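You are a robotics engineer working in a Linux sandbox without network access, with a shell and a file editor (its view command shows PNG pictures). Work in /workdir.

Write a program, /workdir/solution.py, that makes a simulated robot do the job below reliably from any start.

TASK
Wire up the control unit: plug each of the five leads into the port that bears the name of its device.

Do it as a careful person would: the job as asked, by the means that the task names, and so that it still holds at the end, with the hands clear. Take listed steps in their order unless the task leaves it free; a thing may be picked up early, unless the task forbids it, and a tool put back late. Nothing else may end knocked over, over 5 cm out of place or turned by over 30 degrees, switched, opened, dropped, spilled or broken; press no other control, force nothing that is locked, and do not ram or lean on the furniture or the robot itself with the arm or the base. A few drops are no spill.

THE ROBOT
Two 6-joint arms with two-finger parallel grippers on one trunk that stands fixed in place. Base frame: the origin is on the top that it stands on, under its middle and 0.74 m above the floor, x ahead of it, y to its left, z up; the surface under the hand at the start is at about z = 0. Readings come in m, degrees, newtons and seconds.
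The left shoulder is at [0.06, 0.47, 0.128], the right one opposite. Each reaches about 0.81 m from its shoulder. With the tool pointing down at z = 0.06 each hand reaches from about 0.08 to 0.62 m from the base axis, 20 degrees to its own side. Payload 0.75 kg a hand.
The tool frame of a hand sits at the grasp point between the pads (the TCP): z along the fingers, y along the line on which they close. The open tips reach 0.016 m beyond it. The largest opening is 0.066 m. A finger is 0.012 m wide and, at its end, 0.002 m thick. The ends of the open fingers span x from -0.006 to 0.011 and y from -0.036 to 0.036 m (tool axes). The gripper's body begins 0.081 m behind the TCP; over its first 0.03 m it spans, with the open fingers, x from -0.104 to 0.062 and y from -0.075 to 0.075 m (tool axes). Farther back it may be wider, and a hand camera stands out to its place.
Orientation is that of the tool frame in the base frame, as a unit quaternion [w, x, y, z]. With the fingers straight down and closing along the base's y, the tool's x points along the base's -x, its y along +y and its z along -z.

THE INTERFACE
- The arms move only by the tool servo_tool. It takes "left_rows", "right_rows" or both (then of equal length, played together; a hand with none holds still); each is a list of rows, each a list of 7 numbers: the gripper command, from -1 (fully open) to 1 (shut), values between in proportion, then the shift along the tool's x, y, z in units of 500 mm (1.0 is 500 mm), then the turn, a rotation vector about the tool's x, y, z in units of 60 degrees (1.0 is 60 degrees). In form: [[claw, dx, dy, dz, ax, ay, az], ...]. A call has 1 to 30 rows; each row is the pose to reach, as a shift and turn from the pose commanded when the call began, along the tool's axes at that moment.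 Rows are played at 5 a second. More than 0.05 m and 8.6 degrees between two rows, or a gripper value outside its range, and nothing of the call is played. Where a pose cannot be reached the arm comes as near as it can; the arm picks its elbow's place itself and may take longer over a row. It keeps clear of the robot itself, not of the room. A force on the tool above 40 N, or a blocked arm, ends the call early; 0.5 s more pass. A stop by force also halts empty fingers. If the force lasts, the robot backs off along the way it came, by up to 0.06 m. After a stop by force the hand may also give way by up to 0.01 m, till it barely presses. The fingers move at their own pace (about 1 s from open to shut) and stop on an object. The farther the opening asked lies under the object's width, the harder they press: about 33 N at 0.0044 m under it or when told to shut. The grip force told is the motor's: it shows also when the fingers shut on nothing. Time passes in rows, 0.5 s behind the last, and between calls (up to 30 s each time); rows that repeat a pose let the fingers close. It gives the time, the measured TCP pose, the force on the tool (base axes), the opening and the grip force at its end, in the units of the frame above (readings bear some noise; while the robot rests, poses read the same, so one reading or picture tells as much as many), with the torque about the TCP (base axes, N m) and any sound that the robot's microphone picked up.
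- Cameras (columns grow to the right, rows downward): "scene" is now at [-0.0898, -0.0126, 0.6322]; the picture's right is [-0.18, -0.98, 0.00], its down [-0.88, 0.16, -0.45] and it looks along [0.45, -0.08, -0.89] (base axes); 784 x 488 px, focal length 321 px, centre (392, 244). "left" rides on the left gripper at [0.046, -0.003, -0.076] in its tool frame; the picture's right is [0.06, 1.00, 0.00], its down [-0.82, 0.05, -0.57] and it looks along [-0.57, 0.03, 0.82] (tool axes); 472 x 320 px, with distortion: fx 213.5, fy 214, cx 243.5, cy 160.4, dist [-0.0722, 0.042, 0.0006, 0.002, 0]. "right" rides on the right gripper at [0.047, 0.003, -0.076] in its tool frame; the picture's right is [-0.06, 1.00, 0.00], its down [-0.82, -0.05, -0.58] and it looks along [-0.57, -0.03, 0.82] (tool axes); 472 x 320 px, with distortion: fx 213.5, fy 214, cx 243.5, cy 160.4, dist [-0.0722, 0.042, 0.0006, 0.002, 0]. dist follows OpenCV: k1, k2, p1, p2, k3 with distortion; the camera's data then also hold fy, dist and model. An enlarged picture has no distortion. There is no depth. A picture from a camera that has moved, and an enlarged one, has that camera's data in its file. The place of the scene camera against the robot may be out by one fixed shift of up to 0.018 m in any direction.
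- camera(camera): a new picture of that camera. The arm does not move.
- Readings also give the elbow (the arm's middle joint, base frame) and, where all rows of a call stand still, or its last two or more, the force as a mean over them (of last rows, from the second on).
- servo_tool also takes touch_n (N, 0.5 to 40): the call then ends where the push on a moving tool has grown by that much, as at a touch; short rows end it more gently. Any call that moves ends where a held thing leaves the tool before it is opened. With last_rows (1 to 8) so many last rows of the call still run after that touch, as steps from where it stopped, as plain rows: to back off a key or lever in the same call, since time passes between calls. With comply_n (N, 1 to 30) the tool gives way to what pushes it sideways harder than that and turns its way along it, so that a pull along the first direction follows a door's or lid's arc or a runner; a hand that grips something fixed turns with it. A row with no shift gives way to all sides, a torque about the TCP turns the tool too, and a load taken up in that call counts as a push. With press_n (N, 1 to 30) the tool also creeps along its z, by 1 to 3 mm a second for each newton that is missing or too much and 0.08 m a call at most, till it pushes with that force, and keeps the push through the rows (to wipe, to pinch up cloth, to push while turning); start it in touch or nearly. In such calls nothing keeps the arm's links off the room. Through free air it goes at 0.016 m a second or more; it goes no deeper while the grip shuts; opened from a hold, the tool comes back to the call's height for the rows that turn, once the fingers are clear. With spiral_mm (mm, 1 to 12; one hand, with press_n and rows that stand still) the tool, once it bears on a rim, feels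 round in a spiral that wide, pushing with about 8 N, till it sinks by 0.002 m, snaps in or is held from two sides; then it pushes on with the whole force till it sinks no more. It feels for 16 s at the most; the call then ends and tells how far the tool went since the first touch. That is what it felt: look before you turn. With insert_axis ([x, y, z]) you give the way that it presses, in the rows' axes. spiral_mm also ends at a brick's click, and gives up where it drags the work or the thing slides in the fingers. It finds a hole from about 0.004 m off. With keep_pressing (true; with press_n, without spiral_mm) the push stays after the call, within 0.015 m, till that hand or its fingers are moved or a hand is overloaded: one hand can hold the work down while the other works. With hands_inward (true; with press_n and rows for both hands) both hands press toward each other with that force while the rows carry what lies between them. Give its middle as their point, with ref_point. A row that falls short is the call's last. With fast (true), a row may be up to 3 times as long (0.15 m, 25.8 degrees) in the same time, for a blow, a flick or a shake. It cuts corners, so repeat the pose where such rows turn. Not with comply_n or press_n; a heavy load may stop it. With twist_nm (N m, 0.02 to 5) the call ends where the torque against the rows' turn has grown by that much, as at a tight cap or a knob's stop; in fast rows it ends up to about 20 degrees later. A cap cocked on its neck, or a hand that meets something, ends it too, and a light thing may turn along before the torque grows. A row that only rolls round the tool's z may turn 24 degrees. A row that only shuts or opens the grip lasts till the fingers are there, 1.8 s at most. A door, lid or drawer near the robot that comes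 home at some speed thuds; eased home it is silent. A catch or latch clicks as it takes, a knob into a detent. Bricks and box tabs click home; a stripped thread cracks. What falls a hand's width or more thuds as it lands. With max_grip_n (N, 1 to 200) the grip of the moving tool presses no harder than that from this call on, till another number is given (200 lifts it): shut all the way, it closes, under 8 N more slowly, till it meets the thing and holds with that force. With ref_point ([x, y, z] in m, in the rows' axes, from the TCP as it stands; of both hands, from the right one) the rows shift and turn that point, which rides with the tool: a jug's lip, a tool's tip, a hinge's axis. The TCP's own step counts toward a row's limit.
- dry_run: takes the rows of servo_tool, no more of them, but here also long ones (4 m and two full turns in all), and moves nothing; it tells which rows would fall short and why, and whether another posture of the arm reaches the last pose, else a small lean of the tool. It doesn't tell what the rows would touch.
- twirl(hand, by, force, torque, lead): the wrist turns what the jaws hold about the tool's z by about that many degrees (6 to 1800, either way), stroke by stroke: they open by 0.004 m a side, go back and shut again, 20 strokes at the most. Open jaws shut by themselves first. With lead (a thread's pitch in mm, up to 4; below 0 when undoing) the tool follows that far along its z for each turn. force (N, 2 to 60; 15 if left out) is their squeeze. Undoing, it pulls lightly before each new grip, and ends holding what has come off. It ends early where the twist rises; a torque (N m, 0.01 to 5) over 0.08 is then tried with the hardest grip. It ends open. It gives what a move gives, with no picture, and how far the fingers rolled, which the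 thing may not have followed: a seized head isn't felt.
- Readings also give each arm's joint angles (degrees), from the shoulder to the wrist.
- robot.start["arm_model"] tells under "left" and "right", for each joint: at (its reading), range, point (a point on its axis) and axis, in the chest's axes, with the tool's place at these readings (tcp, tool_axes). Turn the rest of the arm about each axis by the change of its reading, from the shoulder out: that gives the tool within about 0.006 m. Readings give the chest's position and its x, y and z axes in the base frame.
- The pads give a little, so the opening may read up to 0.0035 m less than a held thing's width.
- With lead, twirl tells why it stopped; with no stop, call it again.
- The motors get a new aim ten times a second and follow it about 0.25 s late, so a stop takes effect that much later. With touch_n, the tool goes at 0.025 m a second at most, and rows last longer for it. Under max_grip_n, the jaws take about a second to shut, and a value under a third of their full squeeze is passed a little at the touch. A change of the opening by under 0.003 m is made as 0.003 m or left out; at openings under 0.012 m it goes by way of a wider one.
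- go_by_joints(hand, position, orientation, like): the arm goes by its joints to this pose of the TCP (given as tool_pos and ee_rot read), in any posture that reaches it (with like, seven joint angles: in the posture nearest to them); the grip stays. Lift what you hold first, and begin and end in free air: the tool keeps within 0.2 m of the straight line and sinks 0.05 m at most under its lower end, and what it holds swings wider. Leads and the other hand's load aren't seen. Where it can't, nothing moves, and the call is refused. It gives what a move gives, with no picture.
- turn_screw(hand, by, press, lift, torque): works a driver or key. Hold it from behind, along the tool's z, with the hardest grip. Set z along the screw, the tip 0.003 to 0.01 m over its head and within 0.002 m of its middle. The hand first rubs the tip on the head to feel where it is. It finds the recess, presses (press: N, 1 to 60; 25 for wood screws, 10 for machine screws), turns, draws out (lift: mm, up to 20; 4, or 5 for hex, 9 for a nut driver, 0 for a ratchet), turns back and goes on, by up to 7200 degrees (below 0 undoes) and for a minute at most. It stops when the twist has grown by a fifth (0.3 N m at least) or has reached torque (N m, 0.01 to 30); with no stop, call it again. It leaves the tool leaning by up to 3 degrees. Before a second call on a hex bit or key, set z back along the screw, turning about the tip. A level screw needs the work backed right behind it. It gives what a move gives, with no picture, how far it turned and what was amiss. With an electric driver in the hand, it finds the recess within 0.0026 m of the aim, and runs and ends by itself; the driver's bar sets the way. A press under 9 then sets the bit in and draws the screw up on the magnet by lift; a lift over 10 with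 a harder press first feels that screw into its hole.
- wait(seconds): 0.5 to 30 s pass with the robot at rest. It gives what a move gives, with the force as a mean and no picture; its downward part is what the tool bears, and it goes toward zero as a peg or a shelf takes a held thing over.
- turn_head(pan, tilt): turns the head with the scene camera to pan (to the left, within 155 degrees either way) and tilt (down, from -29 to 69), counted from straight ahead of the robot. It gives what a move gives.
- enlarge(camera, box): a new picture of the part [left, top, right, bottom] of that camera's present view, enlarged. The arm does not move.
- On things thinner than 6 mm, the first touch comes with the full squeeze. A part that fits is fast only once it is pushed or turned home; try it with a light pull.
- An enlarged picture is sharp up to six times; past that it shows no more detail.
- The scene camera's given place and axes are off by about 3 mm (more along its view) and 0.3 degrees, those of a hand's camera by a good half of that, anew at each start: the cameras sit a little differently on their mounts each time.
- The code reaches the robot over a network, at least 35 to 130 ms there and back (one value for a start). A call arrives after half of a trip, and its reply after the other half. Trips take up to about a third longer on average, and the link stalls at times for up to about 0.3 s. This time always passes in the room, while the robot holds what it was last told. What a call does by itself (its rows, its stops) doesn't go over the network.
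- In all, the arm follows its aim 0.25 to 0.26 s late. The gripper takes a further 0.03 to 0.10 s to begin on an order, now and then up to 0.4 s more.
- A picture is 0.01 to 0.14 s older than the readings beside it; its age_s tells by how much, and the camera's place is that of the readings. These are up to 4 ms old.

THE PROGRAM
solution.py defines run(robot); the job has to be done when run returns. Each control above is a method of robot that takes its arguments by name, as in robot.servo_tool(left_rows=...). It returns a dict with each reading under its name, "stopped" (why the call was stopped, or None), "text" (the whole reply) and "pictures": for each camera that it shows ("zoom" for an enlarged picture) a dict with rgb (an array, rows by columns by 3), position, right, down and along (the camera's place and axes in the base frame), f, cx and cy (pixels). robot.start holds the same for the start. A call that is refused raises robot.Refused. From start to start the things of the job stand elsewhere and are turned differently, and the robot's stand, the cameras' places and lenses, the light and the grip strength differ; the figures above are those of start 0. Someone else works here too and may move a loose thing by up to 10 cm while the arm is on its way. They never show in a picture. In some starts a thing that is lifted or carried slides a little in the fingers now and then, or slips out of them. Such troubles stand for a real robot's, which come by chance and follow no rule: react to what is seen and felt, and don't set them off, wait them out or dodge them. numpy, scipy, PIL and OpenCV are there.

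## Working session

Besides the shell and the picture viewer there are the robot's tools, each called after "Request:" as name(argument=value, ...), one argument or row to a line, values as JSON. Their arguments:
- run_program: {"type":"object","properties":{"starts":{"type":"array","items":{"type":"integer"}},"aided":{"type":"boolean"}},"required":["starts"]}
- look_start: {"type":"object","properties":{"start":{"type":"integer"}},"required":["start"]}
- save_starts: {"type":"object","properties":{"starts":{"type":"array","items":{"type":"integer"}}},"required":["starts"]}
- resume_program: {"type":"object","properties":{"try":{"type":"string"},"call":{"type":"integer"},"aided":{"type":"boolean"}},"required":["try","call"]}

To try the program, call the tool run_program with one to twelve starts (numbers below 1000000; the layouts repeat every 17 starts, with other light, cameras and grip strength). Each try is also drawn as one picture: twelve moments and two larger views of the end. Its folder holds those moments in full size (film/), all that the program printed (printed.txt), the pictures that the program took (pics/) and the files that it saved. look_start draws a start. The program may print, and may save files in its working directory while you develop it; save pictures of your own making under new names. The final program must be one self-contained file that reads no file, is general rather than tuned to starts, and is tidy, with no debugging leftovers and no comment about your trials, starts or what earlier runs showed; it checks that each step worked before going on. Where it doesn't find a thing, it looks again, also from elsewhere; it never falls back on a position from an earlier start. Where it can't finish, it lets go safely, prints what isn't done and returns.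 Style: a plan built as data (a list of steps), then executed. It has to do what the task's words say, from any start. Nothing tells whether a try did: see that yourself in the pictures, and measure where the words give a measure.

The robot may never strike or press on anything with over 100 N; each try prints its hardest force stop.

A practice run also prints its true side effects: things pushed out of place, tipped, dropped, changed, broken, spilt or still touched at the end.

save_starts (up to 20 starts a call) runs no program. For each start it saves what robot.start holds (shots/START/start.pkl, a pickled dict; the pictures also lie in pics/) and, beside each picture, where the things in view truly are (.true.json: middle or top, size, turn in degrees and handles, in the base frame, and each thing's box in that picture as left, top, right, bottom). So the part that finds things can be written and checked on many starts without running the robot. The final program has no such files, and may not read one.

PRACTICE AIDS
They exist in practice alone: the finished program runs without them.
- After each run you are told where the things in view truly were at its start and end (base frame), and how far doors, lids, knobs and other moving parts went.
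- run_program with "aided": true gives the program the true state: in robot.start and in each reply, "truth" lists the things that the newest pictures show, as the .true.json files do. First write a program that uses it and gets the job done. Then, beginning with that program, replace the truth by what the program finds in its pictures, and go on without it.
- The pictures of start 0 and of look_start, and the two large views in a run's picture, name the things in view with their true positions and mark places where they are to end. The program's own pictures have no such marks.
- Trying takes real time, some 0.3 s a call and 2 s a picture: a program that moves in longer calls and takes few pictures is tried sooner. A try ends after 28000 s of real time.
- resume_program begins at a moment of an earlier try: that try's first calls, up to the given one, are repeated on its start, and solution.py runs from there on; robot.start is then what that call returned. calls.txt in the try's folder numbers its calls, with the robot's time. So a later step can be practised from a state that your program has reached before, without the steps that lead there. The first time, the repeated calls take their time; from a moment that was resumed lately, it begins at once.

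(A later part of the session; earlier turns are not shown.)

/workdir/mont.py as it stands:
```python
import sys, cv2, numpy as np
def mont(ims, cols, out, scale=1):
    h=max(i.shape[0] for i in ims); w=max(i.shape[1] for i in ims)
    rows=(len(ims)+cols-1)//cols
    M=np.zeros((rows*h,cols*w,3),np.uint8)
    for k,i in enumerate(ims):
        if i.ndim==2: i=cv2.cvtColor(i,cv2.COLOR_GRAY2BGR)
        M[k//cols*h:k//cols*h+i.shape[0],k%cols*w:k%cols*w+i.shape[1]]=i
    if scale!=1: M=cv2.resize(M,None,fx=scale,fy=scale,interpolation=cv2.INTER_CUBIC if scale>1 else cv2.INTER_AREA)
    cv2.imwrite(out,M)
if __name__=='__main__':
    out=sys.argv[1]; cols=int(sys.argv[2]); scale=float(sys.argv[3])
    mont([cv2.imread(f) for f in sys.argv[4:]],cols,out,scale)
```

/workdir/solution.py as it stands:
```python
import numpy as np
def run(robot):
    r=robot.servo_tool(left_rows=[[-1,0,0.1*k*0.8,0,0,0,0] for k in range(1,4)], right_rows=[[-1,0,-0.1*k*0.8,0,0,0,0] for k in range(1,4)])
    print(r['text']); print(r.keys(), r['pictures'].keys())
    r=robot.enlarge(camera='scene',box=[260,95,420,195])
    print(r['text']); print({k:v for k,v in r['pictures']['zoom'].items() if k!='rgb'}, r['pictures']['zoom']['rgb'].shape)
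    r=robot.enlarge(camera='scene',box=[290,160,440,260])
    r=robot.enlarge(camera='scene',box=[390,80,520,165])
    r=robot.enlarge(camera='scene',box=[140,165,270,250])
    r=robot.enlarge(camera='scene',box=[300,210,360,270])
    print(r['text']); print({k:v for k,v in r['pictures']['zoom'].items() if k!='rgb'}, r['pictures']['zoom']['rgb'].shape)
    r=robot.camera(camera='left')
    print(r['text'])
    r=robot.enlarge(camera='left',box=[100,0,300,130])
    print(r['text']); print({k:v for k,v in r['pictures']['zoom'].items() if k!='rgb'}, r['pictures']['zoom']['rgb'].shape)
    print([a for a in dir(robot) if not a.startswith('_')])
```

View /workdir/view/a.png

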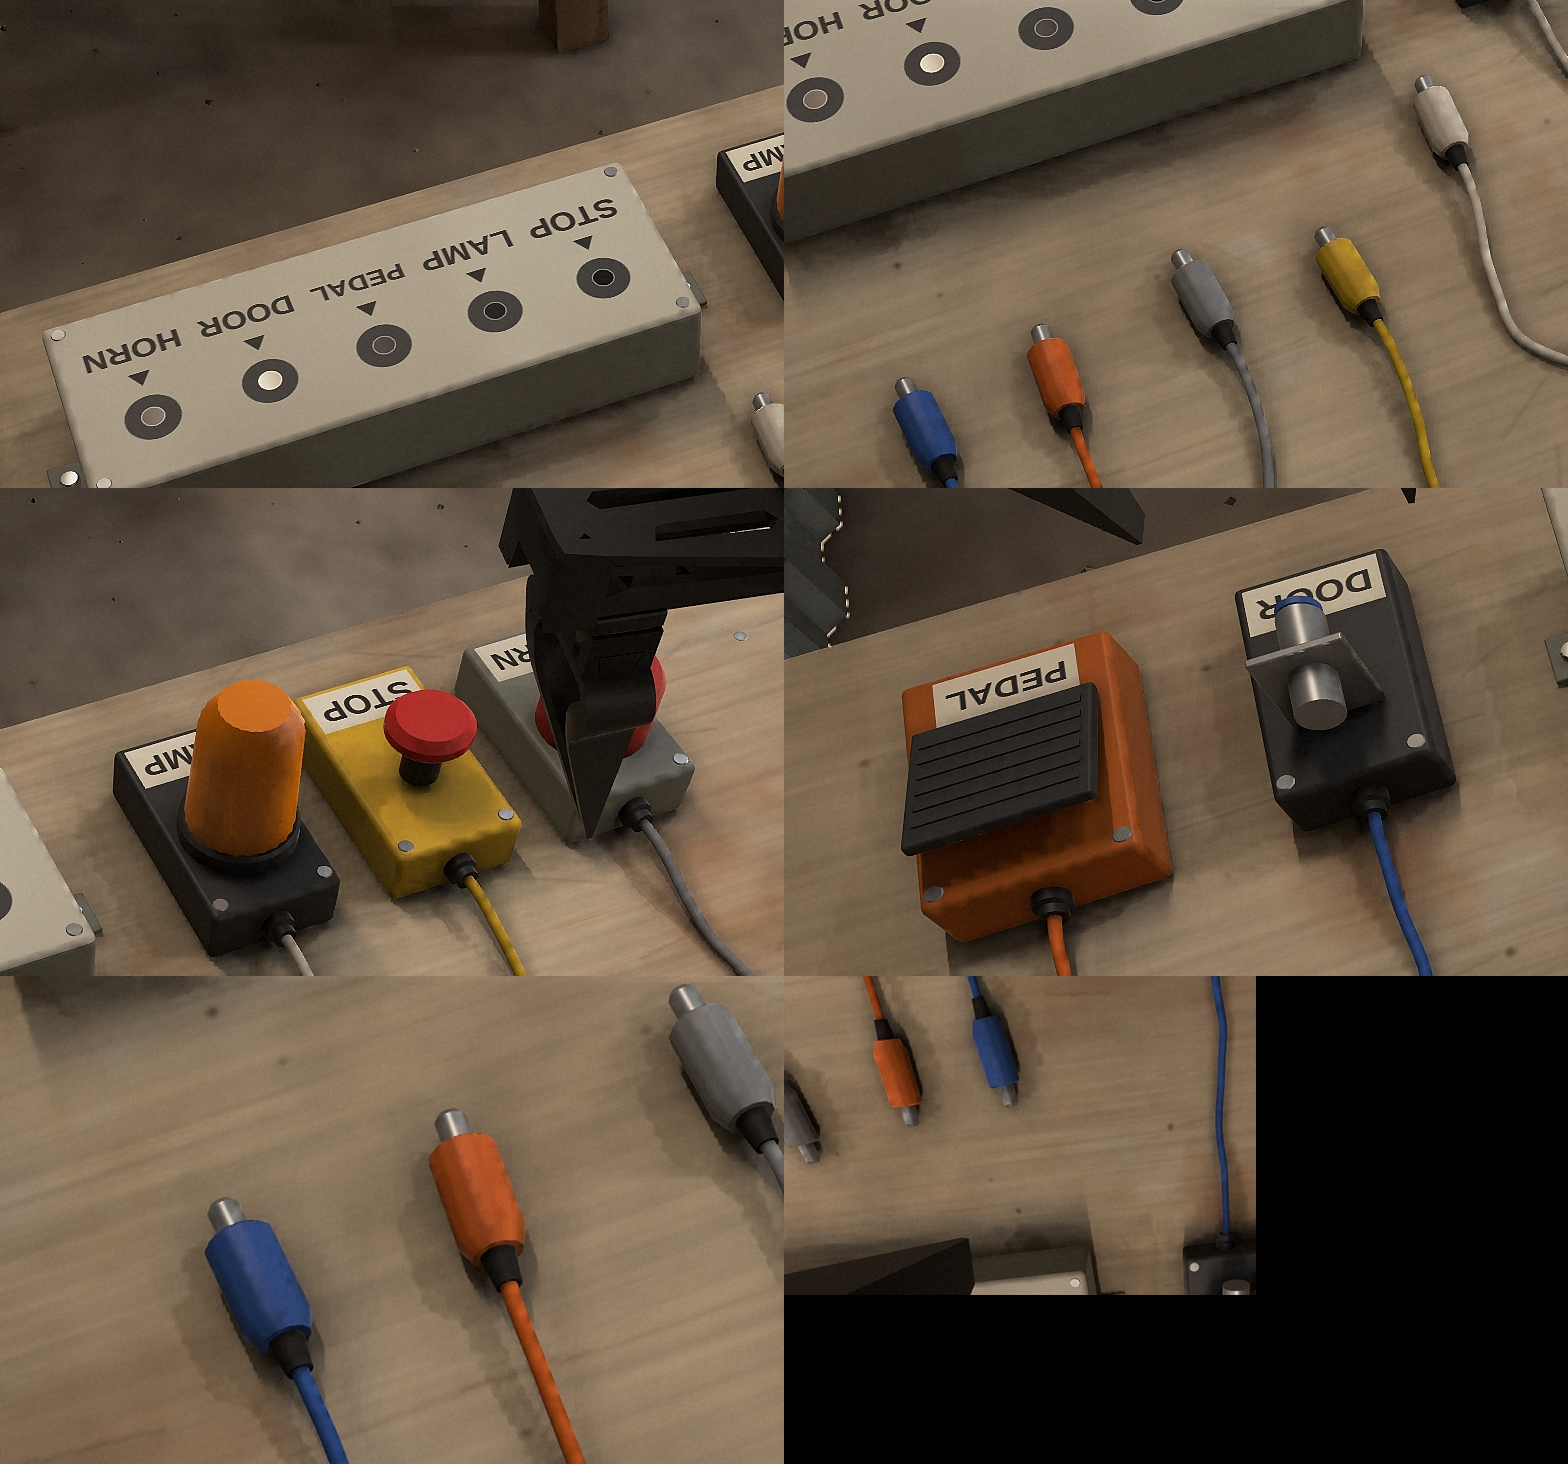

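```bash
cd /workdir; cat > t1.py <<'E'
import pickle, json, numpy as np
np.set_printoptions(precision=3,suppress=True,linewidth=200)
for s in range(17):
    d=pickle.load(open(f'shots/{s}/start.pkl','rb'))
    T=json.load(open(f'shots/{s}/pics/000_scene.true.json'))['things']
    p=d['pictures']['scene']
    print(s,'cam',p['position'],'f',p['f'],'head',d['head pan, tilt'],'sh',d['arm_model']['left']['point'][1],d['arm_model']['right']['point'][1],d['chest position'], 'hf',d['pictures']['left']['f'],d['pictures']['right']['f'])
    print('   ',[(t['name'].split()[0],t['centre'][:2],t['yaw']-90, ) for t in T if 'plug' in t['name']])
    print('   ',[(t['name'],t['centre']) for t in T if 'spare' in t['name']], set(tuple(t['size']) for t in T if 'plug' in t['name']), [t['name'] for t in T if not any(k in t['name'] for k in ('plug','lead','spare'))])
E
python3 t1.py
```

```text
0 cam [-0.09  -0.013  0.632] f 320.7 head [-10.1, 63.0] sh [0.06, 0.47, 0.0] [0.06, -0.47, 0.0] [0.0001, -0.0, 0.1281] hf 213.5 213.5
    [('grey', [0.302, -0.026], 17.0), ('yellow', [0.302, -0.094], 17.0), ('white', [0.382, -0.156], 8.0), ('blue', [0.256, 0.104], 18.0), ('orange', [0.273, 0.045], 11.0)]
    [('spare stop button', [0.524, -0.293, 0.05]), ('spare pedal', [0.381, 0.392, 0.036])] {(0.019, 0.019, 0.056)} []
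1 cam [-0.083 -0.018  0.639] f 358.2 head [-13.2, 57.4] sh [0.06, 0.47, 0.0] [0.06, -0.47, 0.0] [0.0, -0.0, 0.1278] hf 213.5 213.5
    [('grey', [0.298, -0.018], 2.0), ('yellow', [0.299, -0.085], 5.0), ('white', [0.306, -0.122], 10.0), ('blue', [0.306, 0.124], 3.0), ('orange', [0.339, 0.041], 5.0)]
    [('spare stop button', [0.516, -0.305, 0.05]), ('spare pedal', [0.413, 0.387, 0.036])] {(0.019, 0.019, 0.056)} []
2 cam [-0.079 -0.002  0.641] f 320.1 head [-1.6, 56.3] sh [0.06, 0.47, 0.0] [0.06, -0.47, 0.0] [0.0001, 0.0001, 0.1281] hf 213.5 213.5
    [('grey', [0.323, 0.037], -2.0), ('yellow', [0.29, -0.035], -4.0), ('white', [0.347, -0.087], -6.0), ('blue', [0.349, 0.184], -14.0), ('orange', [0.353, 0.119], -12.0)]
    [('spare stop button', [0.45, -0.299, 0.05]), ('spare pedal', [0.53, 0.396, 0.036])] {(0.019, 0.019, 0.056)} []
3 cam [-0.078  0.018  0.644] f 323.0 head [12.4, 53.9] sh [0.06, 0.47, 0.0] [0.06, -0.47, 0.0] [0.0002, -0.0001, 0.1282] hf 213.5 213.5
    [('grey', [0.371, 0.089], 2.0), ('yellow', [0.341, -0.019], -9.0), ('white', [0.37, -0.063], -1.0), ('blue', [0.359, 0.168], -4.0), ('orange', [0.379, 0.127], -1.0)]
    [('spare stop button', [0.487, -0.267, 0.05]), ('spare pedal', [0.521, 0.432, 0.036])] {(0.019, 0.019, 0.056)} []
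4 cam [-0.074  0.008  0.647] f 301.2 head [5.3, 52.0] sh [0.06, 0.47, 0.0] [0.06, -0.47, 0.0] [0.0001, -0.0, 0.128] hf 213.5 213.5
    [('grey', [0.349, 0.014], -2.0), ('yellow', [0.348, -0.059], 2.0), ('white', [0.335, -0.112], 3.0), ('blue', [0.372, 0.174], 1.0), ('orange', [0.394, 0.07], 8.0)]
    [('spare stop button', [0.519, -0.309, 0.05]), ('spare pedal', [0.513, 0.391, 0.036])] {(0.019, 0.019, 0.056)} []
5 cam [-0.082 -0.02   0.64 ] f 374.9 head [-14.4, 56.7] sh [0.06, 0.47, 0.0] [0.06, -0.47, 0.0] [0.0001, 0.0001, 0.128] hf 213.5 213.5
    [('grey', [0.345, -0.041], 0.0), ('yellow', [0.352, -0.094], 6.0), ('white', [0.356, -0.145], 3.0), ('blue', [0.328, 0.129], -1.0), ('orange', [0.396, 0.089], 7.0)]
    [('spare stop button', [0.538, -0.334, 0.05]), ('spare pedal', [0.502, 0.365, 0.036])] {(0.019, 0.019, 0.056)} []
6 cam [-0.08   0.011  0.641] f 397.8 head [8.1, 56.2] sh [0.06, 0.47, 0.0] [0.06, -0.47, 0.0] [0.0, 0.0001, 0.128] hf 213.5 213.5
    [('grey', [0.383, 0.095], 2.0), ('yellow', [0.395, 0.025], -2.0), ('white', [0.371, -0.024], 3.0), ('blue', [0.372, 0.178], -7.0), ('orange', [0.363, 0.137], 2.0)]
    [('spare stop button', [0.516, -0.261, 0.05]), ('spare pedal', [0.537, 0.438, 0.036])] {(0.019, 0.019, 0.056)} []
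7 cam [-0.08  -0.004  0.641] f 328.5 head [-3.1, 56.4] sh [0.06, 0.47, 0.0] [0.06, -0.47, 0.0] [0.0001, -0.0001, 0.1281] hf 213.5 213.5
    [('grey', [0.302, 0.014], 19.0), ('yellow', [0.285, -0.079], 6.0), ('white', [0.327, -0.123], 17.0), ('blue', [0.291, 0.132], 13.0), ('orange', [0.263, 0.089], 13.0)]
    [('spare stop button', [0.516, -0.298, 0.05]), ('spare pedal', [0.378, 0.388, 0.036])] {(0.019, 0.019, 0.056)} []
8 cam [-0.087 -0.01   0.634] f 401.8 head [-7.8, 61.8] sh [0.06, 0.47, 0.0] [0.06, -0.47, 0.0] [0.0001, -0.0, 0.128] hf 213.5 213.5
    [('grey', [0.332, 0.008], 21.0), ('yellow', [0.364, -0.059], 7.0), ('white', [0.403, -0.131], 12.0), ('blue', [0.313, 0.148], 14.0), ('orange', [0.289, 0.074], 10.0)]
    [('spare stop button', [0.56, -0.303, 0.05]), ('spare pedal', [0.403, 0.379, 0.036])] {(0.019, 0.019, 0.056)} []
9 cam [-0.077  0.003  0.643] f 324.9 head [1.8, 55.0] sh [0.06, 0.47, 0.0] [0.06, -0.47, 0.0] [0.0001, 0.0001, 0.128] hf 213.5 213.5
    [('grey', [0.308, -0.048], 8.0), ('yellow', [0.363, -0.11], 13.0), ('white', [0.371, -0.178], 11.0), ('blue', [0.329, 0.095], 3.0), ('orange', [0.357, 0.01], 8.0)]
    [('spare stop button', [0.527, -0.341, 0.05]), ('spare pedal', [0.461, 0.356, 0.036])] {(0.019, 0.019, 0.056)} []
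10 cam [-0.073 -0.004  0.649] f 391.4 head [-2.4, 50.9] sh [0.06, 0.47, 0.0] [0.06, -0.47, 0.0] [0.0001, -0.0, 0.1279] hf 213.5 213.5
    [('grey', [0.354, -0.017], 8.0), ('yellow', [0.407, -0.112], 7.0), ('white', [0.37, -0.161], 8.0), ('blue', [0.38, 0.066], 10.0), ('orange', [0.384, 0.026], 2.0)]
    [('spare stop button', [0.563, -0.348, 0.05]), ('spare pedal', [0.471, 0.346, 0.036])] {(0.019, 0.019, 0.056)} []
11 cam [-0.077  0.007  0.643] f 298.7 head [4.7, 54.6] sh [0.06, 0.47, 0.0] [0.06, -0.47, 0.0] [-0.0001, 0.0001, 0.128] hf 213.5 213.5
    [('grey', [0.29, 0.005], 19.0), ('yellow', [0.312, -0.046], 4.0), ('white', [0.378, -0.1], 11.0), ('blue', [0.327, 0.12], 8.0), ('orange', [0.299, 0.054], 13.0)]
    [('spare stop button', [0.536, -0.304, 0.05]), ('spare pedal', [0.402, 0.383, 0.036])] {(0.019, 0.019, 0.056)} []
12 cam [-0.075  0.007  0.646] f 340.9 head [4.4, 52.5] sh [0.06, 0.47, 0.0] [0.06, -0.47, 0.0] [0.0001, 0.0001, 0.128] hf 213.5 213.5
    [('grey', [0.361, -0.006], 5.0), ('yellow', [0.405, -0.045], 6.0), ('white', [0.401, -0.107], 9.0), ('blue', [0.401, 0.174], 10.0), ('orange', [0.376, 0.081], -1.0)]
    [('spare stop button', [0.542, -0.312, 0.05]), ('spare pedal', [0.502, 0.387, 0.036])] {(0.019, 0.019, 0.056)} []
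13 cam [-0.084  0.     0.636] f 375.5 head [0.1, 59.7] sh [0.06, 0.47, 0.0] [0.06, -0.47, 0.0] [0.0001, 0.0, 0.128] hf 213.5 213.5
    [('grey', [0.357, 0.046], 13.0), ('yellow', [0.399, -0.014], -1.0), ('white', [0.424, -0.106], 7.0), ('blue', [0.396, 0.169], 2.0), ('orange', [0.388, 0.12], 2.0)]
    [('spare stop button', [0.555, -0.275, 0.05]), ('spare pedal', [0.493, 0.422, 0.036])] {(0.019, 0.019, 0.056)} []
14 cam [-0.073  0.012  0.649] f 330.8 head [7.6, 50.8] sh [0.06, 0.47, 0.0] [0.06, -0.47, 0.0] [0.0001, -0.0, 0.1279] hf 213.5 213.5
    [('grey', [0.336, 0.046], -2.0), ('yellow', [0.371, -0.009], -4.0), ('white', [0.345, -0.058], 2.0), ('blue', [0.318, 0.173], -9.0), ('orange', [0.393, 0.109], 3.0)]
    [('spare stop button', [0.491, -0.271, 0.05]), ('spare pedal', [0.52, 0.429, 0.036])] {(0.019, 0.019, 0.056)} []
15 cam [-0.071 -0.003  0.65 ] f 299.6 head [-2.2, 49.9] sh [0.06, 0.47, 0.0] [0.06, -0.47, 0.0] [-0.0, -0.0002, 0.128] hf 213.5 213.5
    [('grey', [0.35, -0.012], 12.0), ('yellow', [0.39, -0.086], 3.0), ('white', [0.41, -0.169], 11.0), ('blue', [0.34, 0.13], 4.0), ('orange', [0.309, 0.065], 10.0)]
    [('spare stop button', [0.54, -0.339, 0.05]), ('spare pedal', [0.472, 0.358, 0.036])] {(0.019, 0.019, 0.056)} []
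16 cam [-0.08  -0.017  0.642] f 403.2 head [-12.2, 55.6] sh [0.06, 0.47, 0.0] [0.06, -0.47, 0.0] [0.0, -0.0001, 0.1279] hf 213.5 213.5
    [('grey', [0.363, -0.064], -3.0), ('yellow', [0.409, -0.156], -8.0), ('white', [0.381, -0.198], 5.0), ('blue', [0.345, 0.048], 3.0), ('orange', [0.408, -0.024], -1.0)]
    [('spare stop button', [0.52, -0.396, 0.05]), ('spare pedal', [0.534, 0.304, 0.036])] {(0.019, 0.019, 0.056)} []
```

```bash
cd /workdir; cat > lib0.py <<'E'
import numpy as np, cv2, pickle
from scipy.spatial.transform import Rotation as Rot
np.set_printoptions(precision=4,suppress=True,linewidth=200)
def q2R(q): return Rot.from_quat([q[1],q[2],q[3],q[0]]).as_matrix()
def R2q(R):
    q=Rot.from_matrix(R).as_quat(); return [q[3],q[0],q[1],q[2]]
def rv(R): return Rot.from_matrix(R).as_rotvec()
def Rv(v): return Rot.from_rotvec(v).as_matrix()
def toolR(head,tilt,roll=0):
    """heading, tilt from straight down, roll about z (deg)"""
    R0=np.diag([-1.,1,-1])
    return Rv([0,0,np.radians(head)])@Rv([0,-np.radians(tilt),0])@R0@Rv([0,0,np.radians(roll)])
IDX=[0,1,3,4,5,6]
class Kin:
    def __init__(s,start,hand):
        m=start['arm_model'][hand]
        c=np.array(start['chest position']); A=np.array(start['chest axes']).T
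        s.at=np.radians(m['at'])[IDX]; s.lim=np.radians(m['range'])[IDX]
        s.pt=(np.array(m['point'])[IDX])@A.T+c; s.ax=np.array(m['axis'])[IDX]@A.T
        s.ax/=np.linalg.norm(s.ax,axis=1)[:,None]
        s.p=A@np.array(m['tcp'])+c; u,_,vt=np.linalg.svd(A@np.array(m['tool_axes']).T); s.R=u@vt
    def fk(s,q,jac=False):
        R=np.eye(3); t=np.zeros(3); P=[];W=[]
        for i in range(6):
            P.append(R@s.pt[i]+t); W.append(R@s.ax[i])
            Ri=Rv(s.ax[i]*(q[i]-s.at[i])); t=R@(s.pt[i]-Ri@s.pt[i])+t; R=R@Ri
        p=R@s.p+t; Rt=R@s.R
        if not jac: return p,Rt
        P=np.array(P);W=np.array(W)
        return p,Rt,np.vstack([np.cross(W,p-P).T,W.T]),P
    def ik(s,p,R,q0,margin=2):
        q=np.array(q0,float); lo=s.lim[:,0]+np.radians(margin); hi=s.lim[:,1]-np.radians(margin)
        for it in range(80):
            pp,RR,J,_=s.fk(q,True)
            e=np.r_[p-pp,0.2*rv(R@RR.T)]; J=J.copy(); J[3:]*=0.2
            if np.linalg.norm(e)<2e-5: return q
            d=np.linalg.solve(J.T@J+1e-5*np.eye(6),J.T@e); n=np.abs(d).max()
            q=np.clip(q+d*min(1,0.4/n),lo,hi)
        return None
class Bot:
    def __init__(s,robot):
        s.r=robot; s.last=robot.start; s.kin={h:Kin(robot.start,h) for h in('left','right')}
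        s.grip={'left':-1.,'right':-1.}; s.log=[]
    def pose(s,h): return np.array(s.last[h+'_tool_pos']),q2R(s.last[h+'_ee_rot'])
    def q(s,h): return np.radians(s.last[h+'_joint angles'])[IDX]
    def note(s,r,tag=''):
        if 'left_tool_pos' in r: s.last=r
        s.log.append((tag,{k:v for k,v in r.items() if k!='pictures'}))
        return r
    def show(s,h,tag=''):
        r=s.last
        print(tag,h,'t',r['time'],'p',r[h+'_tool_pos'],'q',r[h+'_joint angles'],'F',r[h+'_ft_force'],'w',r[h+'_grip_width'],r[h+'_finger_force'],'stop',r['stopped'],[ (k,r[k]) for k in r if 'sound' in k or 'heard' in k])
    def rows(s,h,poses):
        p0,R0=s.pose(h)
        return [[s.grip[h]]+list(R0.T@(p-p0)/0.5)+list(np.degrees(rv(R0.T@R))/60) for p,R in poses]
    def play(s,h,poses,**kw):
        p0,R0=s.pose(h)
        for i in range(0,len(poses),30):
            rows=[[s.grip[h]]+list(R0.T@(p-p0)/0.5)+list(np.degrees(rv(R0.T@R))/60) for p,R in poses[i:i+30]]
            r=s.note(s.r.servo_tool(**{h+'_rows':rows},**kw)); p0,R0=poses[i:i+30][-1]
            if r['stopped']: print('STOP',r['stopped']); break
        return r
    def line(s,h,p,R=None,step=0.03,astep=7,hold=0,**kw):
        p0,R0=s.pose(h); R=R0 if R is None else R; p=np.array(p,float)
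        w=rv(R@R0.T); n=max(1,int(np.ceil(max(np.linalg.norm(p-p0)/step,np.degrees(np.linalg.norm(w))/astep))))
        P=[(p0+(p-p0)*k/n,Rv(w*k/n)@R0) for k in range(1,n+1)]
        return s.play(h,P+[P[-1]]*hold,**kw)
    def joint(s,h,p,R,seed=None):
        k=s.kin[h]; q0=s.q(h); q1=k.ik(np.array(p,float),R,q0 if seed is None else np.radians(seed))
        assert q1 is not None
        p0,R0=s.pose(h)
        for n in range(1,200):
            P=[(p0,R0)]+[k.fk(q0+(q1-q0)*i/n) for i in range(1,n+1)]
            if all(np.linalg.norm(a[0]-b[0])<0.04 and np.linalg.norm(rv(a[1].T@b[1]))<np.radians(8) for a,b in zip(P,P[1:])): break
        return s.play(h,P[1:])
    def claw(s,h,g,n=1,**kw):
        s.grip[h]=g
        return s.note(s.r.servo_tool(**{h+'_rows':[[g,0,0,0,0,0,0]]*n},**kw))
    def scene_cam(s):
        return s.r.start['pictures']['scene']
    def zoom_at(s,P,z=6,cam=None):
        c=cam or s.scene_cam(); d=np.array(P)-c['position']
        u=c['cx']+c['f']*(d@c['right'])/(d@c['along']); v=c['cy']+c['f']*(d@c['down'])/(d@c['along'])
        w,hh=392/z,244/z
        u=np.clip(u,w,784-w); v=np.clip(v,hh,488-hh)
        return s.r.enlarge(camera='scene',box=[int(u-w),int(v-hh),int(u+w),int(v+hh)])['pictures']['zoom']
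E
cat > t2.py <<'E'
from lib0 import *
d=pickle.load(open('shots/0/start.pkl','rb'))
for h in('left','right'):
    k=Kin(d,h); print(k.fk(k.at), d[h+'_tool_pos'])
k=Kin(d,'left')
def allik(k,p,R):
    out=[]
    for s4 in(-150,-90,-30,30,90,150):
      for s5 in (-50,50):
        for s6 in(-120,0,120):
            q=k.ik(np.array(p),R,np.radians([55,10,70,s4,s5,s6]))
            if q is not None and not any(np.abs(q-o).max()<0.05 for o in out): out.append(q)
    return [np.degrees(o).round(0) for o in out]
for p in([0.26,0.10,0.018],[0.4,0.17,0.018],[0.3,-0.03,0.018]):
  for roll in(0,180):
    print('grasp',p,roll,allik(k,p,toolR(10,45,roll)))
for p in([0.42,0.10,0.08],[0.55,0.0,0.08]):
  for head in (0,-30,-50,-70,-90):
    for roll in(0,180):
      print('ins',p,head,roll,allik(k,p,toolR(head,45,roll)))
E
python3 t2.py
```

```text
(array([0.2814, 0.0634, 0.2735]), array([[-1.    ,  0.0062, -0.0076],
       [ 0.0061,  0.9999,  0.0157],
       [ 0.0077,  0.0156, -0.9998]])) [0.2814, 0.0632, 0.2734]
(array([ 0.3099, -0.1689,  0.2293]), array([[-0.9999, -0.0035, -0.0114],
       [-0.0033,  0.9999, -0.0102],
       [ 0.0115, -0.0102, -0.9999]])) [0.3099, -0.1689, 0.2295]
grasp [0.26, 0.1, 0.018] 0 [array([ 81.,  26., 109., -54.,  61., 126.]), array([ 81.,  26., 109., 126., -61., -54.])]
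grasp [0.26, 0.1, 0.018] 180 [array([ 81.,  26., 109., -54.,  61., -54.]), array([ 81.,  26., 109., 126., -61., 126.])]
grasp [0.4, 0.17, 0.018] 0 [array([ 58.,  24., 113., -66.,  46., 118.]), array([ 58.,  24., 113., 114., -46., -62.])]
grasp [0.4, 0.17, 0.018] 180 [array([ 58.,  24., 113., -66.,  46., -62.]), array([ 58.,  24., 113., 114., -46., 118.])]
grasp [0.3, -0.03, 0.018] 0 [array([ 79.,  48.,  67., -48.,  72., 108.]), array([ 79.,  48.,  67., 132., -72., -72.])]
grasp [0.3, -0.03, 0.018] 180 [array([ 79.,  48.,  67., -48.,  72., -72.]), array([ 79.,  48.,  67., 132., -72., 108.])]
ins [0.42, 0.1, 0.08] 0 0 [array([ 59.,  24.,  98., -56.,  47.,  95.]), array([ 59.,  24.,  98., 124., -47., -85.])]
ins [0.42, 0.1, 0.08] 0 180 [array([ 59.,  24.,  98., -56.,  47., -85.]), array([ 59.,  24.,  98., 124., -47.,  95.])]
ins [0.42, 0.1, 0.08] -30 0 [array([ 52.,  16., 110., -55.,  18.,  70.]), array([  52.,   16.,  110.,  124.,  -18., -110.])]
ins [0.42, 0.1, 0.08] -30 180 [array([  52.,   16.,  110.,  -56.,   18., -110.]), array([ 52.,  16., 110., 124., -18.,  70.])]
ins [0.42, 0.1, 0.08] -50 0 [array([  44.,   15.,  112., -153.,   -9.,  150.]), array([ 44.,  15., 112.,  27.,   9., -31.])]
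ins [0.42, 0.1, 0.08] -50 180 [array([  44.,   15.,  112., -153.,   -9.,  -31.]), array([ 44.,  15., 112.,  27.,   9., 149.])]
ins [0.42, 0.1, 0.08] -70 0 [array([  37.,   18.,  108., -121.,  -26.,   99.]), array([ 37.,  18., 108.,  59.,  26., -81.])]
ins [0.42, 0.1, 0.08] -70 180 [array([  37.,   18.,  108., -121.,  -26.,  -81.]), array([ 37.,  18., 108.,  59.,  26.,  99.])]
ins [0.42, 0.1, 0.08] -90 0 [array([  32.,   23.,   99., -124.,  -46.,   86.]), array([ 32.,  23.,  99.,  56.,  46., -94.])]
ins [0.42, 0.1, 0.08] -90 180 [array([  32.,   23.,   99., -124.,  -46.,  -94.]), array([32., 23., 99., 56., 46., 86.])]
ins [0.55, 0.0, 0.08] 0 0 [array([ 53.,  58.,  35., -40.,  63.,  64.]), array([  53.,   58.,   35.,  140.,  -63., -115.])]
ins [0.55, 0.0, 0.08] 0 180 [array([  53.,   58.,   35.,  -40.,   63., -115.]), array([ 53.,  58.,  36., 140., -63.,  65.])]
ins [0.55, 0.0, 0.08] -30 0 [array([ 47.,  45.,  61., -23.,  33.,  32.]), array([  47.,   45.,   61.,  157.,  -33., -148.])]
ins [0.55, 0.0, 0.08] -30 180 [array([  47.,   45.,   61.,  -23.,   33., -148.]), array([ 47.,  45.,  61., 157., -33.,  32.])]
ins [0.55, 0.0, 0.08] -50 0 [array([  42.,   44.,   62., -169.,  -30.,  165.]), array([ 42.,  44.,  62.,  11.,  30., -15.])]
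ins [0.55, 0.0, 0.08] -50 180 [array([  42.,   44.,   62., -169.,  -30.,  -15.]), array([ 42.,  44.,  62.,  11.,  30., 165.])]
ins [0.55, 0.0, 0.08] -70 0 [array([  37.,   48.,   54., -146.,  -43.,  129.]), array([ 37.,  48.,  54.,  34.,  43., -51.])]
ins [0.55, 0.0, 0.08] -70 180 [array([  37.,   48.,   55., -146.,  -43.,  -51.]), array([ 37.,  48.,  54.,  34.,  43., 129.])]
ins [0.55, 0.0, 0.08] -90 0 [array([  34.,   60.,   31., -140.,  -66.,  115.]), array([ 34.,  60.,  31.,  40.,  66., -65.])]
ins [0.55, 0.0, 0.08] -90 180 [array([  34.,   60.,   31., -140.,  -66.,  -65.]), array([ 34.,  60.,  31.,  40.,  66., 115.])]
```

```bash
cd /workdir; cat > exp.py <<'E'
def run(robot):
    b=Bot(robot)
    b.line('right',[0.3,-0.35,0.25]); b.show('right')
    P=np.array([0.25,0.0,0.25]); c=b.scene_cam()['position']
    y=P-c; y/=np.linalg.norm(y); z=np.array([0,-1.,0]); z-=y*(z@y); z/=np.linalg.norm(z)
    R=np.c_[np.cross(y,z),y,z]
    b.joint('left',P,R); b.show('left')
    b.claw('left',0.45)
    b.zoom_at(P-0.08*z,1.7)
    b.zoom_at(P-0.02*z,5)
    b.joint('left',P,R@Rv([0,0,np.pi/2])); b.show('left')
    b.zoom_at(P-0.08*z,1.7)
    b.zoom_at(P-0.02*z,4)
    robot.camera(camera='left')
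    pickle.dump(b.log,open('log.pkl','wb'))
E
cat lib0.py exp.py > solution.py
```

```text
(no output)
```

Request:
run_program(
  starts=[0],
  aided=true,
)

```text
start 0: the program crashed; ended at 10 s after 5 calls; force stops 0; side effects: none; picture: runs/003_start0/film.png
truly, at the start (base frame, m): grey lead middle [0.231, -0.268, 0.003]; grey plug middle [0.302, -0.026, 0.009], turned 107.0 degrees; yellow lead middle [0.255, -0.252, 0.004]; yellow plug middle [0.302, -0.094, 0.01], turned 107.0 degrees; white lead middle [0.317, -0.214, 0.004]; white plug middle [0.382, -0.156, 0.01], turned 98.0 degrees; blue lead middle [0.201, 0.181, 0.004]; blue plug middle [0.256, 0.104, 0.01], turned 108.0 degrees; orange lead middle [0.143, 0.211, 0.003]; orange plug middle [0.273, 0.045, 0.009], turned 101.0 degrees; spare stop button middle [0.524, -0.293, 0.05], slid to 0.0 (shut 0.0, open 0.008); spare pedal middle [0.381, 0.392, 0.036], turned to -0.0 degrees (shut 0.0, open 11.0)
truly, at the end (base frame, m): grey lead middle [0.231, -0.268, 0.003]; grey plug middle [0.302, -0.026, 0.009], turned 107.0 degrees; yellow lead middle [0.255, -0.252, 0.004]; yellow plug middle [0.302, -0.094, 0.01], turned 107.0 degrees; white lead middle [0.317, -0.214, 0.004]; white plug middle [0.382, -0.156, 0.01], turned 98.0 degrees; blue lead middle [0.201, 0.181, 0.004]; blue plug middle [0.256, 0.104, 0.01], turned 108.0 degrees; orange lead middle [0.143, 0.211, 0.003]; orange plug middle [0.273, 0.045, 0.009], turned 101.0 degrees; spare stop button middle [0.524, -0.293, 0.05], slid to 0.0 (shut 0.0, open 0.008)
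truly, parts that move: spare stop button slides from 0 (shut) to 8 (open) mm: 0 at the start, 0 to 0 on the way, 0 at the end; spare pedal turns from 0 (shut) to 11 (open) degrees: -0 at the start, -0 to -0 on the way, -0 at the end
 right t 2.0 p [0.3023, -0.348, 0.249] q [26.6, -16.1, 0.0, 103.0, 0.2, 93.8, 26.5] F [3.2, 2.2, 0.5] w 0.0661 0.1 stop None []
 left t 8.2 p [0.2497, -0.0019, 0.246] q [55.3, 4.8, 0.0, 120.0, 128.6, 46.1, -91.6] F [2.9, -3.1, -1.8] w 0.0661 0.1 stop None []
Traceback (most recent call last):
  File "solution.py", line 97, in run
    b.joint('left',P,R@Rv([0,0,np.pi/2])); b.show('left')
    ~~~~~~~^^^^^^^^^^^^^^^^^^^^^^^^^^^^^^
  File "solution.py", line 70, in joint
    assert q1 is not None
           ^^^^^^^^^^^^^^
AssertionError
```

```bash
cd /workdir; cd runs/003_start0/pics; python3 /workdir/mont.py /workdir/view/a.png 2 1 *zoom*.png; cat *zoom.json
```

```text
{"position": [-0.0898, -0.0126, 0.6322], "right": [-0.1762, -0.9844, 0.0], "down": [-0.8767, 0.1569, -0.4547], "along": [0.4476, -0.0801, -0.8906], "f": 545.3, "cx": 562.9, "cy": 367.3, "age_s": 0.036}{"position": [-0.0898, -0.0126, 0.6322], "right": [-0.1762, -0.9844, 0.0], "down": [-0.8767, 0.1569, -0.4547], "along": [0.4476, -0.0801, -0.8906], "f": 1601.5, "cx": 694.1, "cy": 636.0, "age_s": 0.039}
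```

View /workdir/view/a.png

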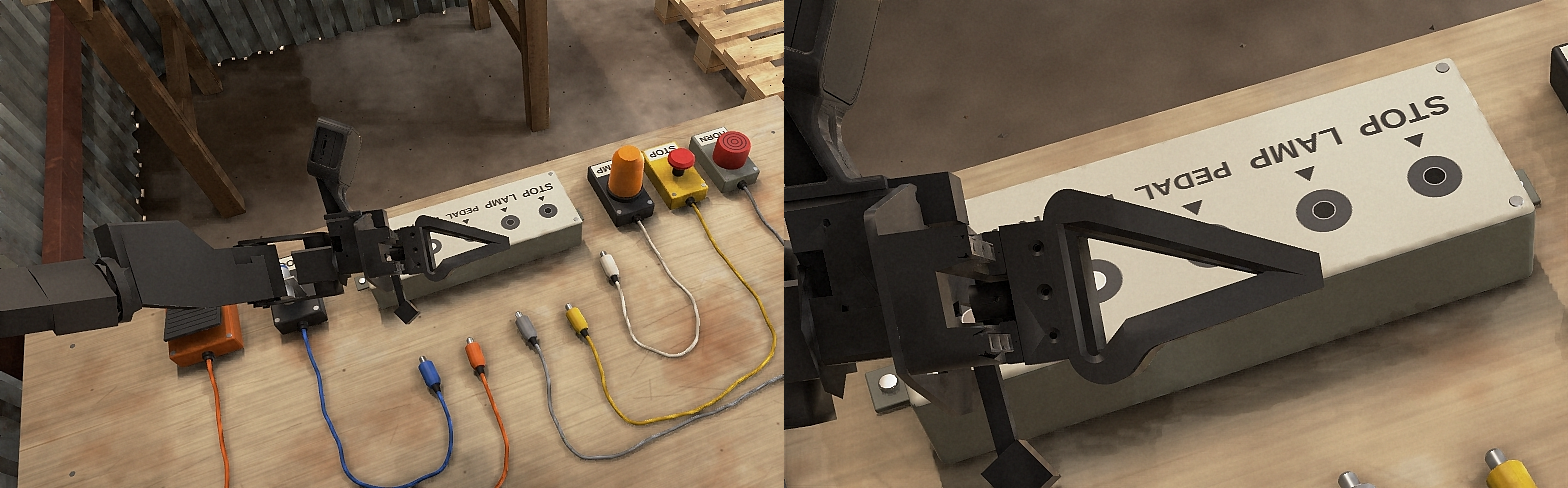

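```bash
cd /workdir; cat > dev.py <<'E'
import json, cv2, numpy as np, glob, pickle
from lib0 import *
def loadpic(f):
    c=json.load(open(f.replace('.png','.json')))
    for k in('position','right','down','along','dist'):
        if k in c: c[k]=np.array(c[k],float)
    c['rgb']=cv2.imread(f)[:,:,::-1].copy(); return c
def proj(c,P):
    d=np.asarray(P,float)-c['position']; z=d@c['along']; x=d@c['right']/z; y=d@c['down']/z
    if 'dist' in c:
        k1,k2,p1,p2,k3=c['dist']; r=x*x+y*y; g=1+k1*r+k2*r*r+k3*r**3
        x,y=x*g+2*p1*x*y+p2*(r+2*x*x), y*g+p1*(r+2*y*y)+2*p2*x*y
    return np.stack([c['cx']+c['f']*x,c['cy']+c.get('fy',c['f'])*y],-1)
def rect(c,o,a,b,ra,rb,res):
    A,B=np.meshgrid(np.arange(ra[0],ra[1],res),np.arange(rb[0],rb[1],res))
    uv=proj(c,o+A[...,None]*a+B[...,None]*b).astype(np.float32)-0.5
    return cv2.remap(c['rgb'],uv[...,0],uv[...,1],cv2.INTER_CUBIC)
def grid(im,ra,rb,res,step=0.01):
    im=np.ascontiguousarray(im); o=im.copy()
    for a in np.arange(np.ceil(ra[0]/step)*step,ra[1],step):
        x=int(round((a-ra[0])/res)); cv2.line(o,(x,0),(x,im.shape[0]),(0,255,255),1); cv2.putText(im,'%d'%round(a*1000),(x+1,10),0,0.33,(255,255,0))
    for a in np.arange(np.ceil(rb[0]/step)*step,rb[1],step):
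        x=int(round((a-rb[0])/res)); cv2.line(o,(0,x),(im.shape[1],x),(0,255,255),1); cv2.putText(im,'%d'%round(a*1000),(0,x-1),0,0.33,(255,255,0))
    return cv2.addWeighted(im,0.75,o,0.25,0)
def save(f,im): cv2.imwrite(f,im[:,:,::-1] if im.ndim==3 else im)
E
cat > t3.py <<'E'
from dev import *
d=pickle.load(open('shots/0/start.pkl','rb')); k=Kin(d,'left')
p,R=k.fk(np.radians([55.3, 4.8, 120.0, 128.6, 46.1, -91.6]))
fs=sorted(glob.glob('runs/003_start0/pics/*zoom.png'))
ra=(-0.26,0.04); rb=(-0.13,0.09)
im=rect(loadpic(fs[0]),p,R[:,2],R[:,0],ra,rb,0.00025)
im=(255*(im/255.)**0.6).astype(np.uint8)
save('view/a.png',grid(im,ra,rb,0.00025))
E
python3 t3.py
```

```text
(no output)
```

View /workdir/view/a.png

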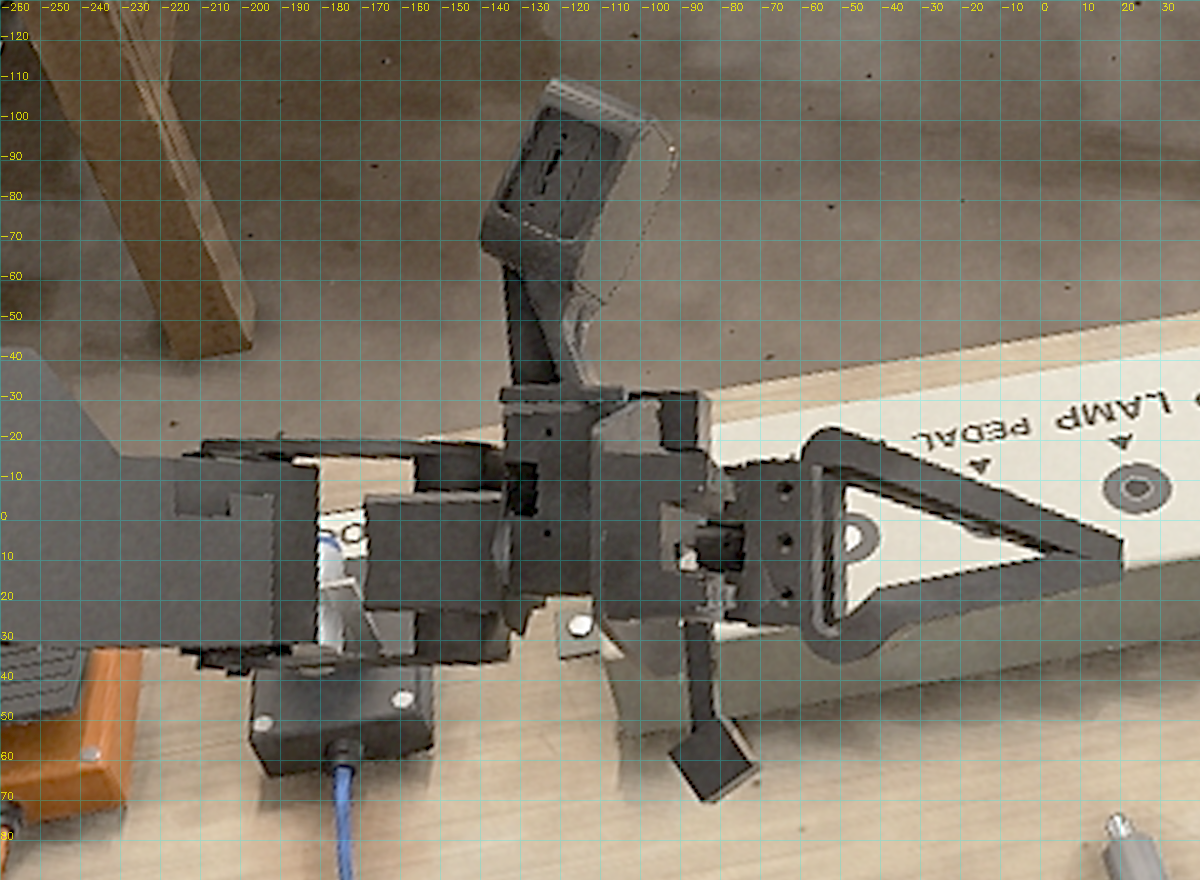

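```bash
cd /workdir; cat > t4.py <<'E'
from dev import *
from mont import mont
ims=[]
for s in range(17):
    c=loadpic(f'shots/{s}/pics/000_scene.png'); T=json.load(open(f'shots/{s}/pics/000_scene.true.json'))['things']
    out=[]
    for t in T:
        if t['name'] in('blue plug','orange plug','yellow plug'):
            P=np.array(t['centre']); res=0.0005
            im=rect(c,P,np.array([0,-1.,0]),np.array([-1.,0,0]),(-0.025,0.025),(-0.04,0.04),res)
            hsv=cv2.cvtColor(im,cv2.COLOR_RGB2HSV); m=(hsv[...,1]>175)if t['name'][0]!='b' else (im[...,2].astype(int)>im[...,0]+10)
            m=cv2.morphologyEx(m.astype(np.uint8),cv2.MORPH_OPEN,np.ones((15,15),np.uint8))
            yy,xx=np.nonzero(m)
            if len(yy): out.append((round(-(yy.mean()*res-0.04)*1000,1),round(-(xx.mean()*res-0.025)*1000,1)))
    print(s,out)
c=loadpic('runs/002_start0/pics/002_zoom.png')
a=np.radians(15); ex=np.array([np.cos(a),np.sin(a),0]); ey=np.array([-np.sin(a),np.cos(a),0])
ra=(-0.17,0.17); rb=(-0.08,0.09)
for h in(0.05,0.0):
    ims.append(grid(rect(c,np.array([0.44,0.01,h]),ey,ex,ra,rb,0.00025),ra,rb,0.00025)[:,:,::-1])
mont(ims,1,'view/a.png')
E
python3 t4.py
```

```text
0 [(np.float64(-12.2), np.float64(-4.0)), (np.float64(-11.1), np.float64(-3.7)), (np.float64(-11.4), np.float64(-4.2))]
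1 [(np.float64(-4.5), np.float64(1.6)), (np.float64(-4.8), np.float64(2.9)), (np.float64(-3.2), np.float64(2.9))]
2 [(np.float64(12.4), np.float64(-2.2)), (np.float64(15.8), np.float64(-1.7))]
3 [(np.float64(-1.6), np.float64(-13.9)), (np.float64(1.0), np.float64(-14.7)), (np.float64(1.3), np.float64(-14.9))]
4 [(np.float64(-9.4), np.float64(-1.3)), (np.float64(-10.0), np.float64(-1.4)), (np.float64(-9.7), np.float64(0.1))]
5 [(np.float64(-9.0), np.float64(2.5)), (np.float64(-9.4), np.float64(-1.6)), (np.float64(-9.5), np.float64(1.1))]
6 [(np.float64(-6.1), np.float64(10.4)), (np.float64(-6.4), np.float64(11.2)), (np.float64(-7.5), np.float64(11.7))]
7 [(np.float64(-9.2), np.float64(10.7)), (np.float64(-9.1), np.float64(10.5)), (np.float64(-9.9), np.float64(11.3))]
8 [(np.float64(-13.1), np.float64(-3.0)), (np.float64(-10.9), np.float64(-2.2)), (np.float64(-12.6), np.float64(-2.7))]
9 [(np.float64(-6.9), np.float64(0.9)), (np.float64(-5.5), np.float64(-0.5)), (np.float64(-5.6), np.float64(3.3))]
10 [(np.float64(2.5), np.float64(17.9)), (np.float64(2.7), np.float64(15.5)), (np.float64(-2.5), np.float64(17.4))]
11 [(np.float64(2.5), np.float64(-7.0)), (np.float64(4.1), np.float64(-8.7)), (np.float64(4.5), np.float64(-7.5))]
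12 [(np.float64(-4.4), np.float64(-9.2)), (np.float64(-2.9), np.float64(-10.3)), (np.float64(-3.2), np.float64(-10.9))]
13 [(np.float64(-8.6), np.float64(-11.2)), (np.float64(-6.0), np.float64(-10.0)), (np.float64(-6.0), np.float64(-10.5))]
14 [(np.float64(4.1), np.float64(7.8)), (np.float64(2.4), np.float64(6.5)), (np.float64(4.5), np.float64(7.0))]
15 [(np.float64(-8.2), np.float64(6.4)), (np.float64(-8.9), np.float64(2.7)), (np.float64(-7.1), np.float64(4.8))]
16 [(np.float64(9.1), np.float64(-6.0)), (np.float64(8.9), np.float64(-8.4)), (np.float64(9.1), np.float64(-6.4))]
```

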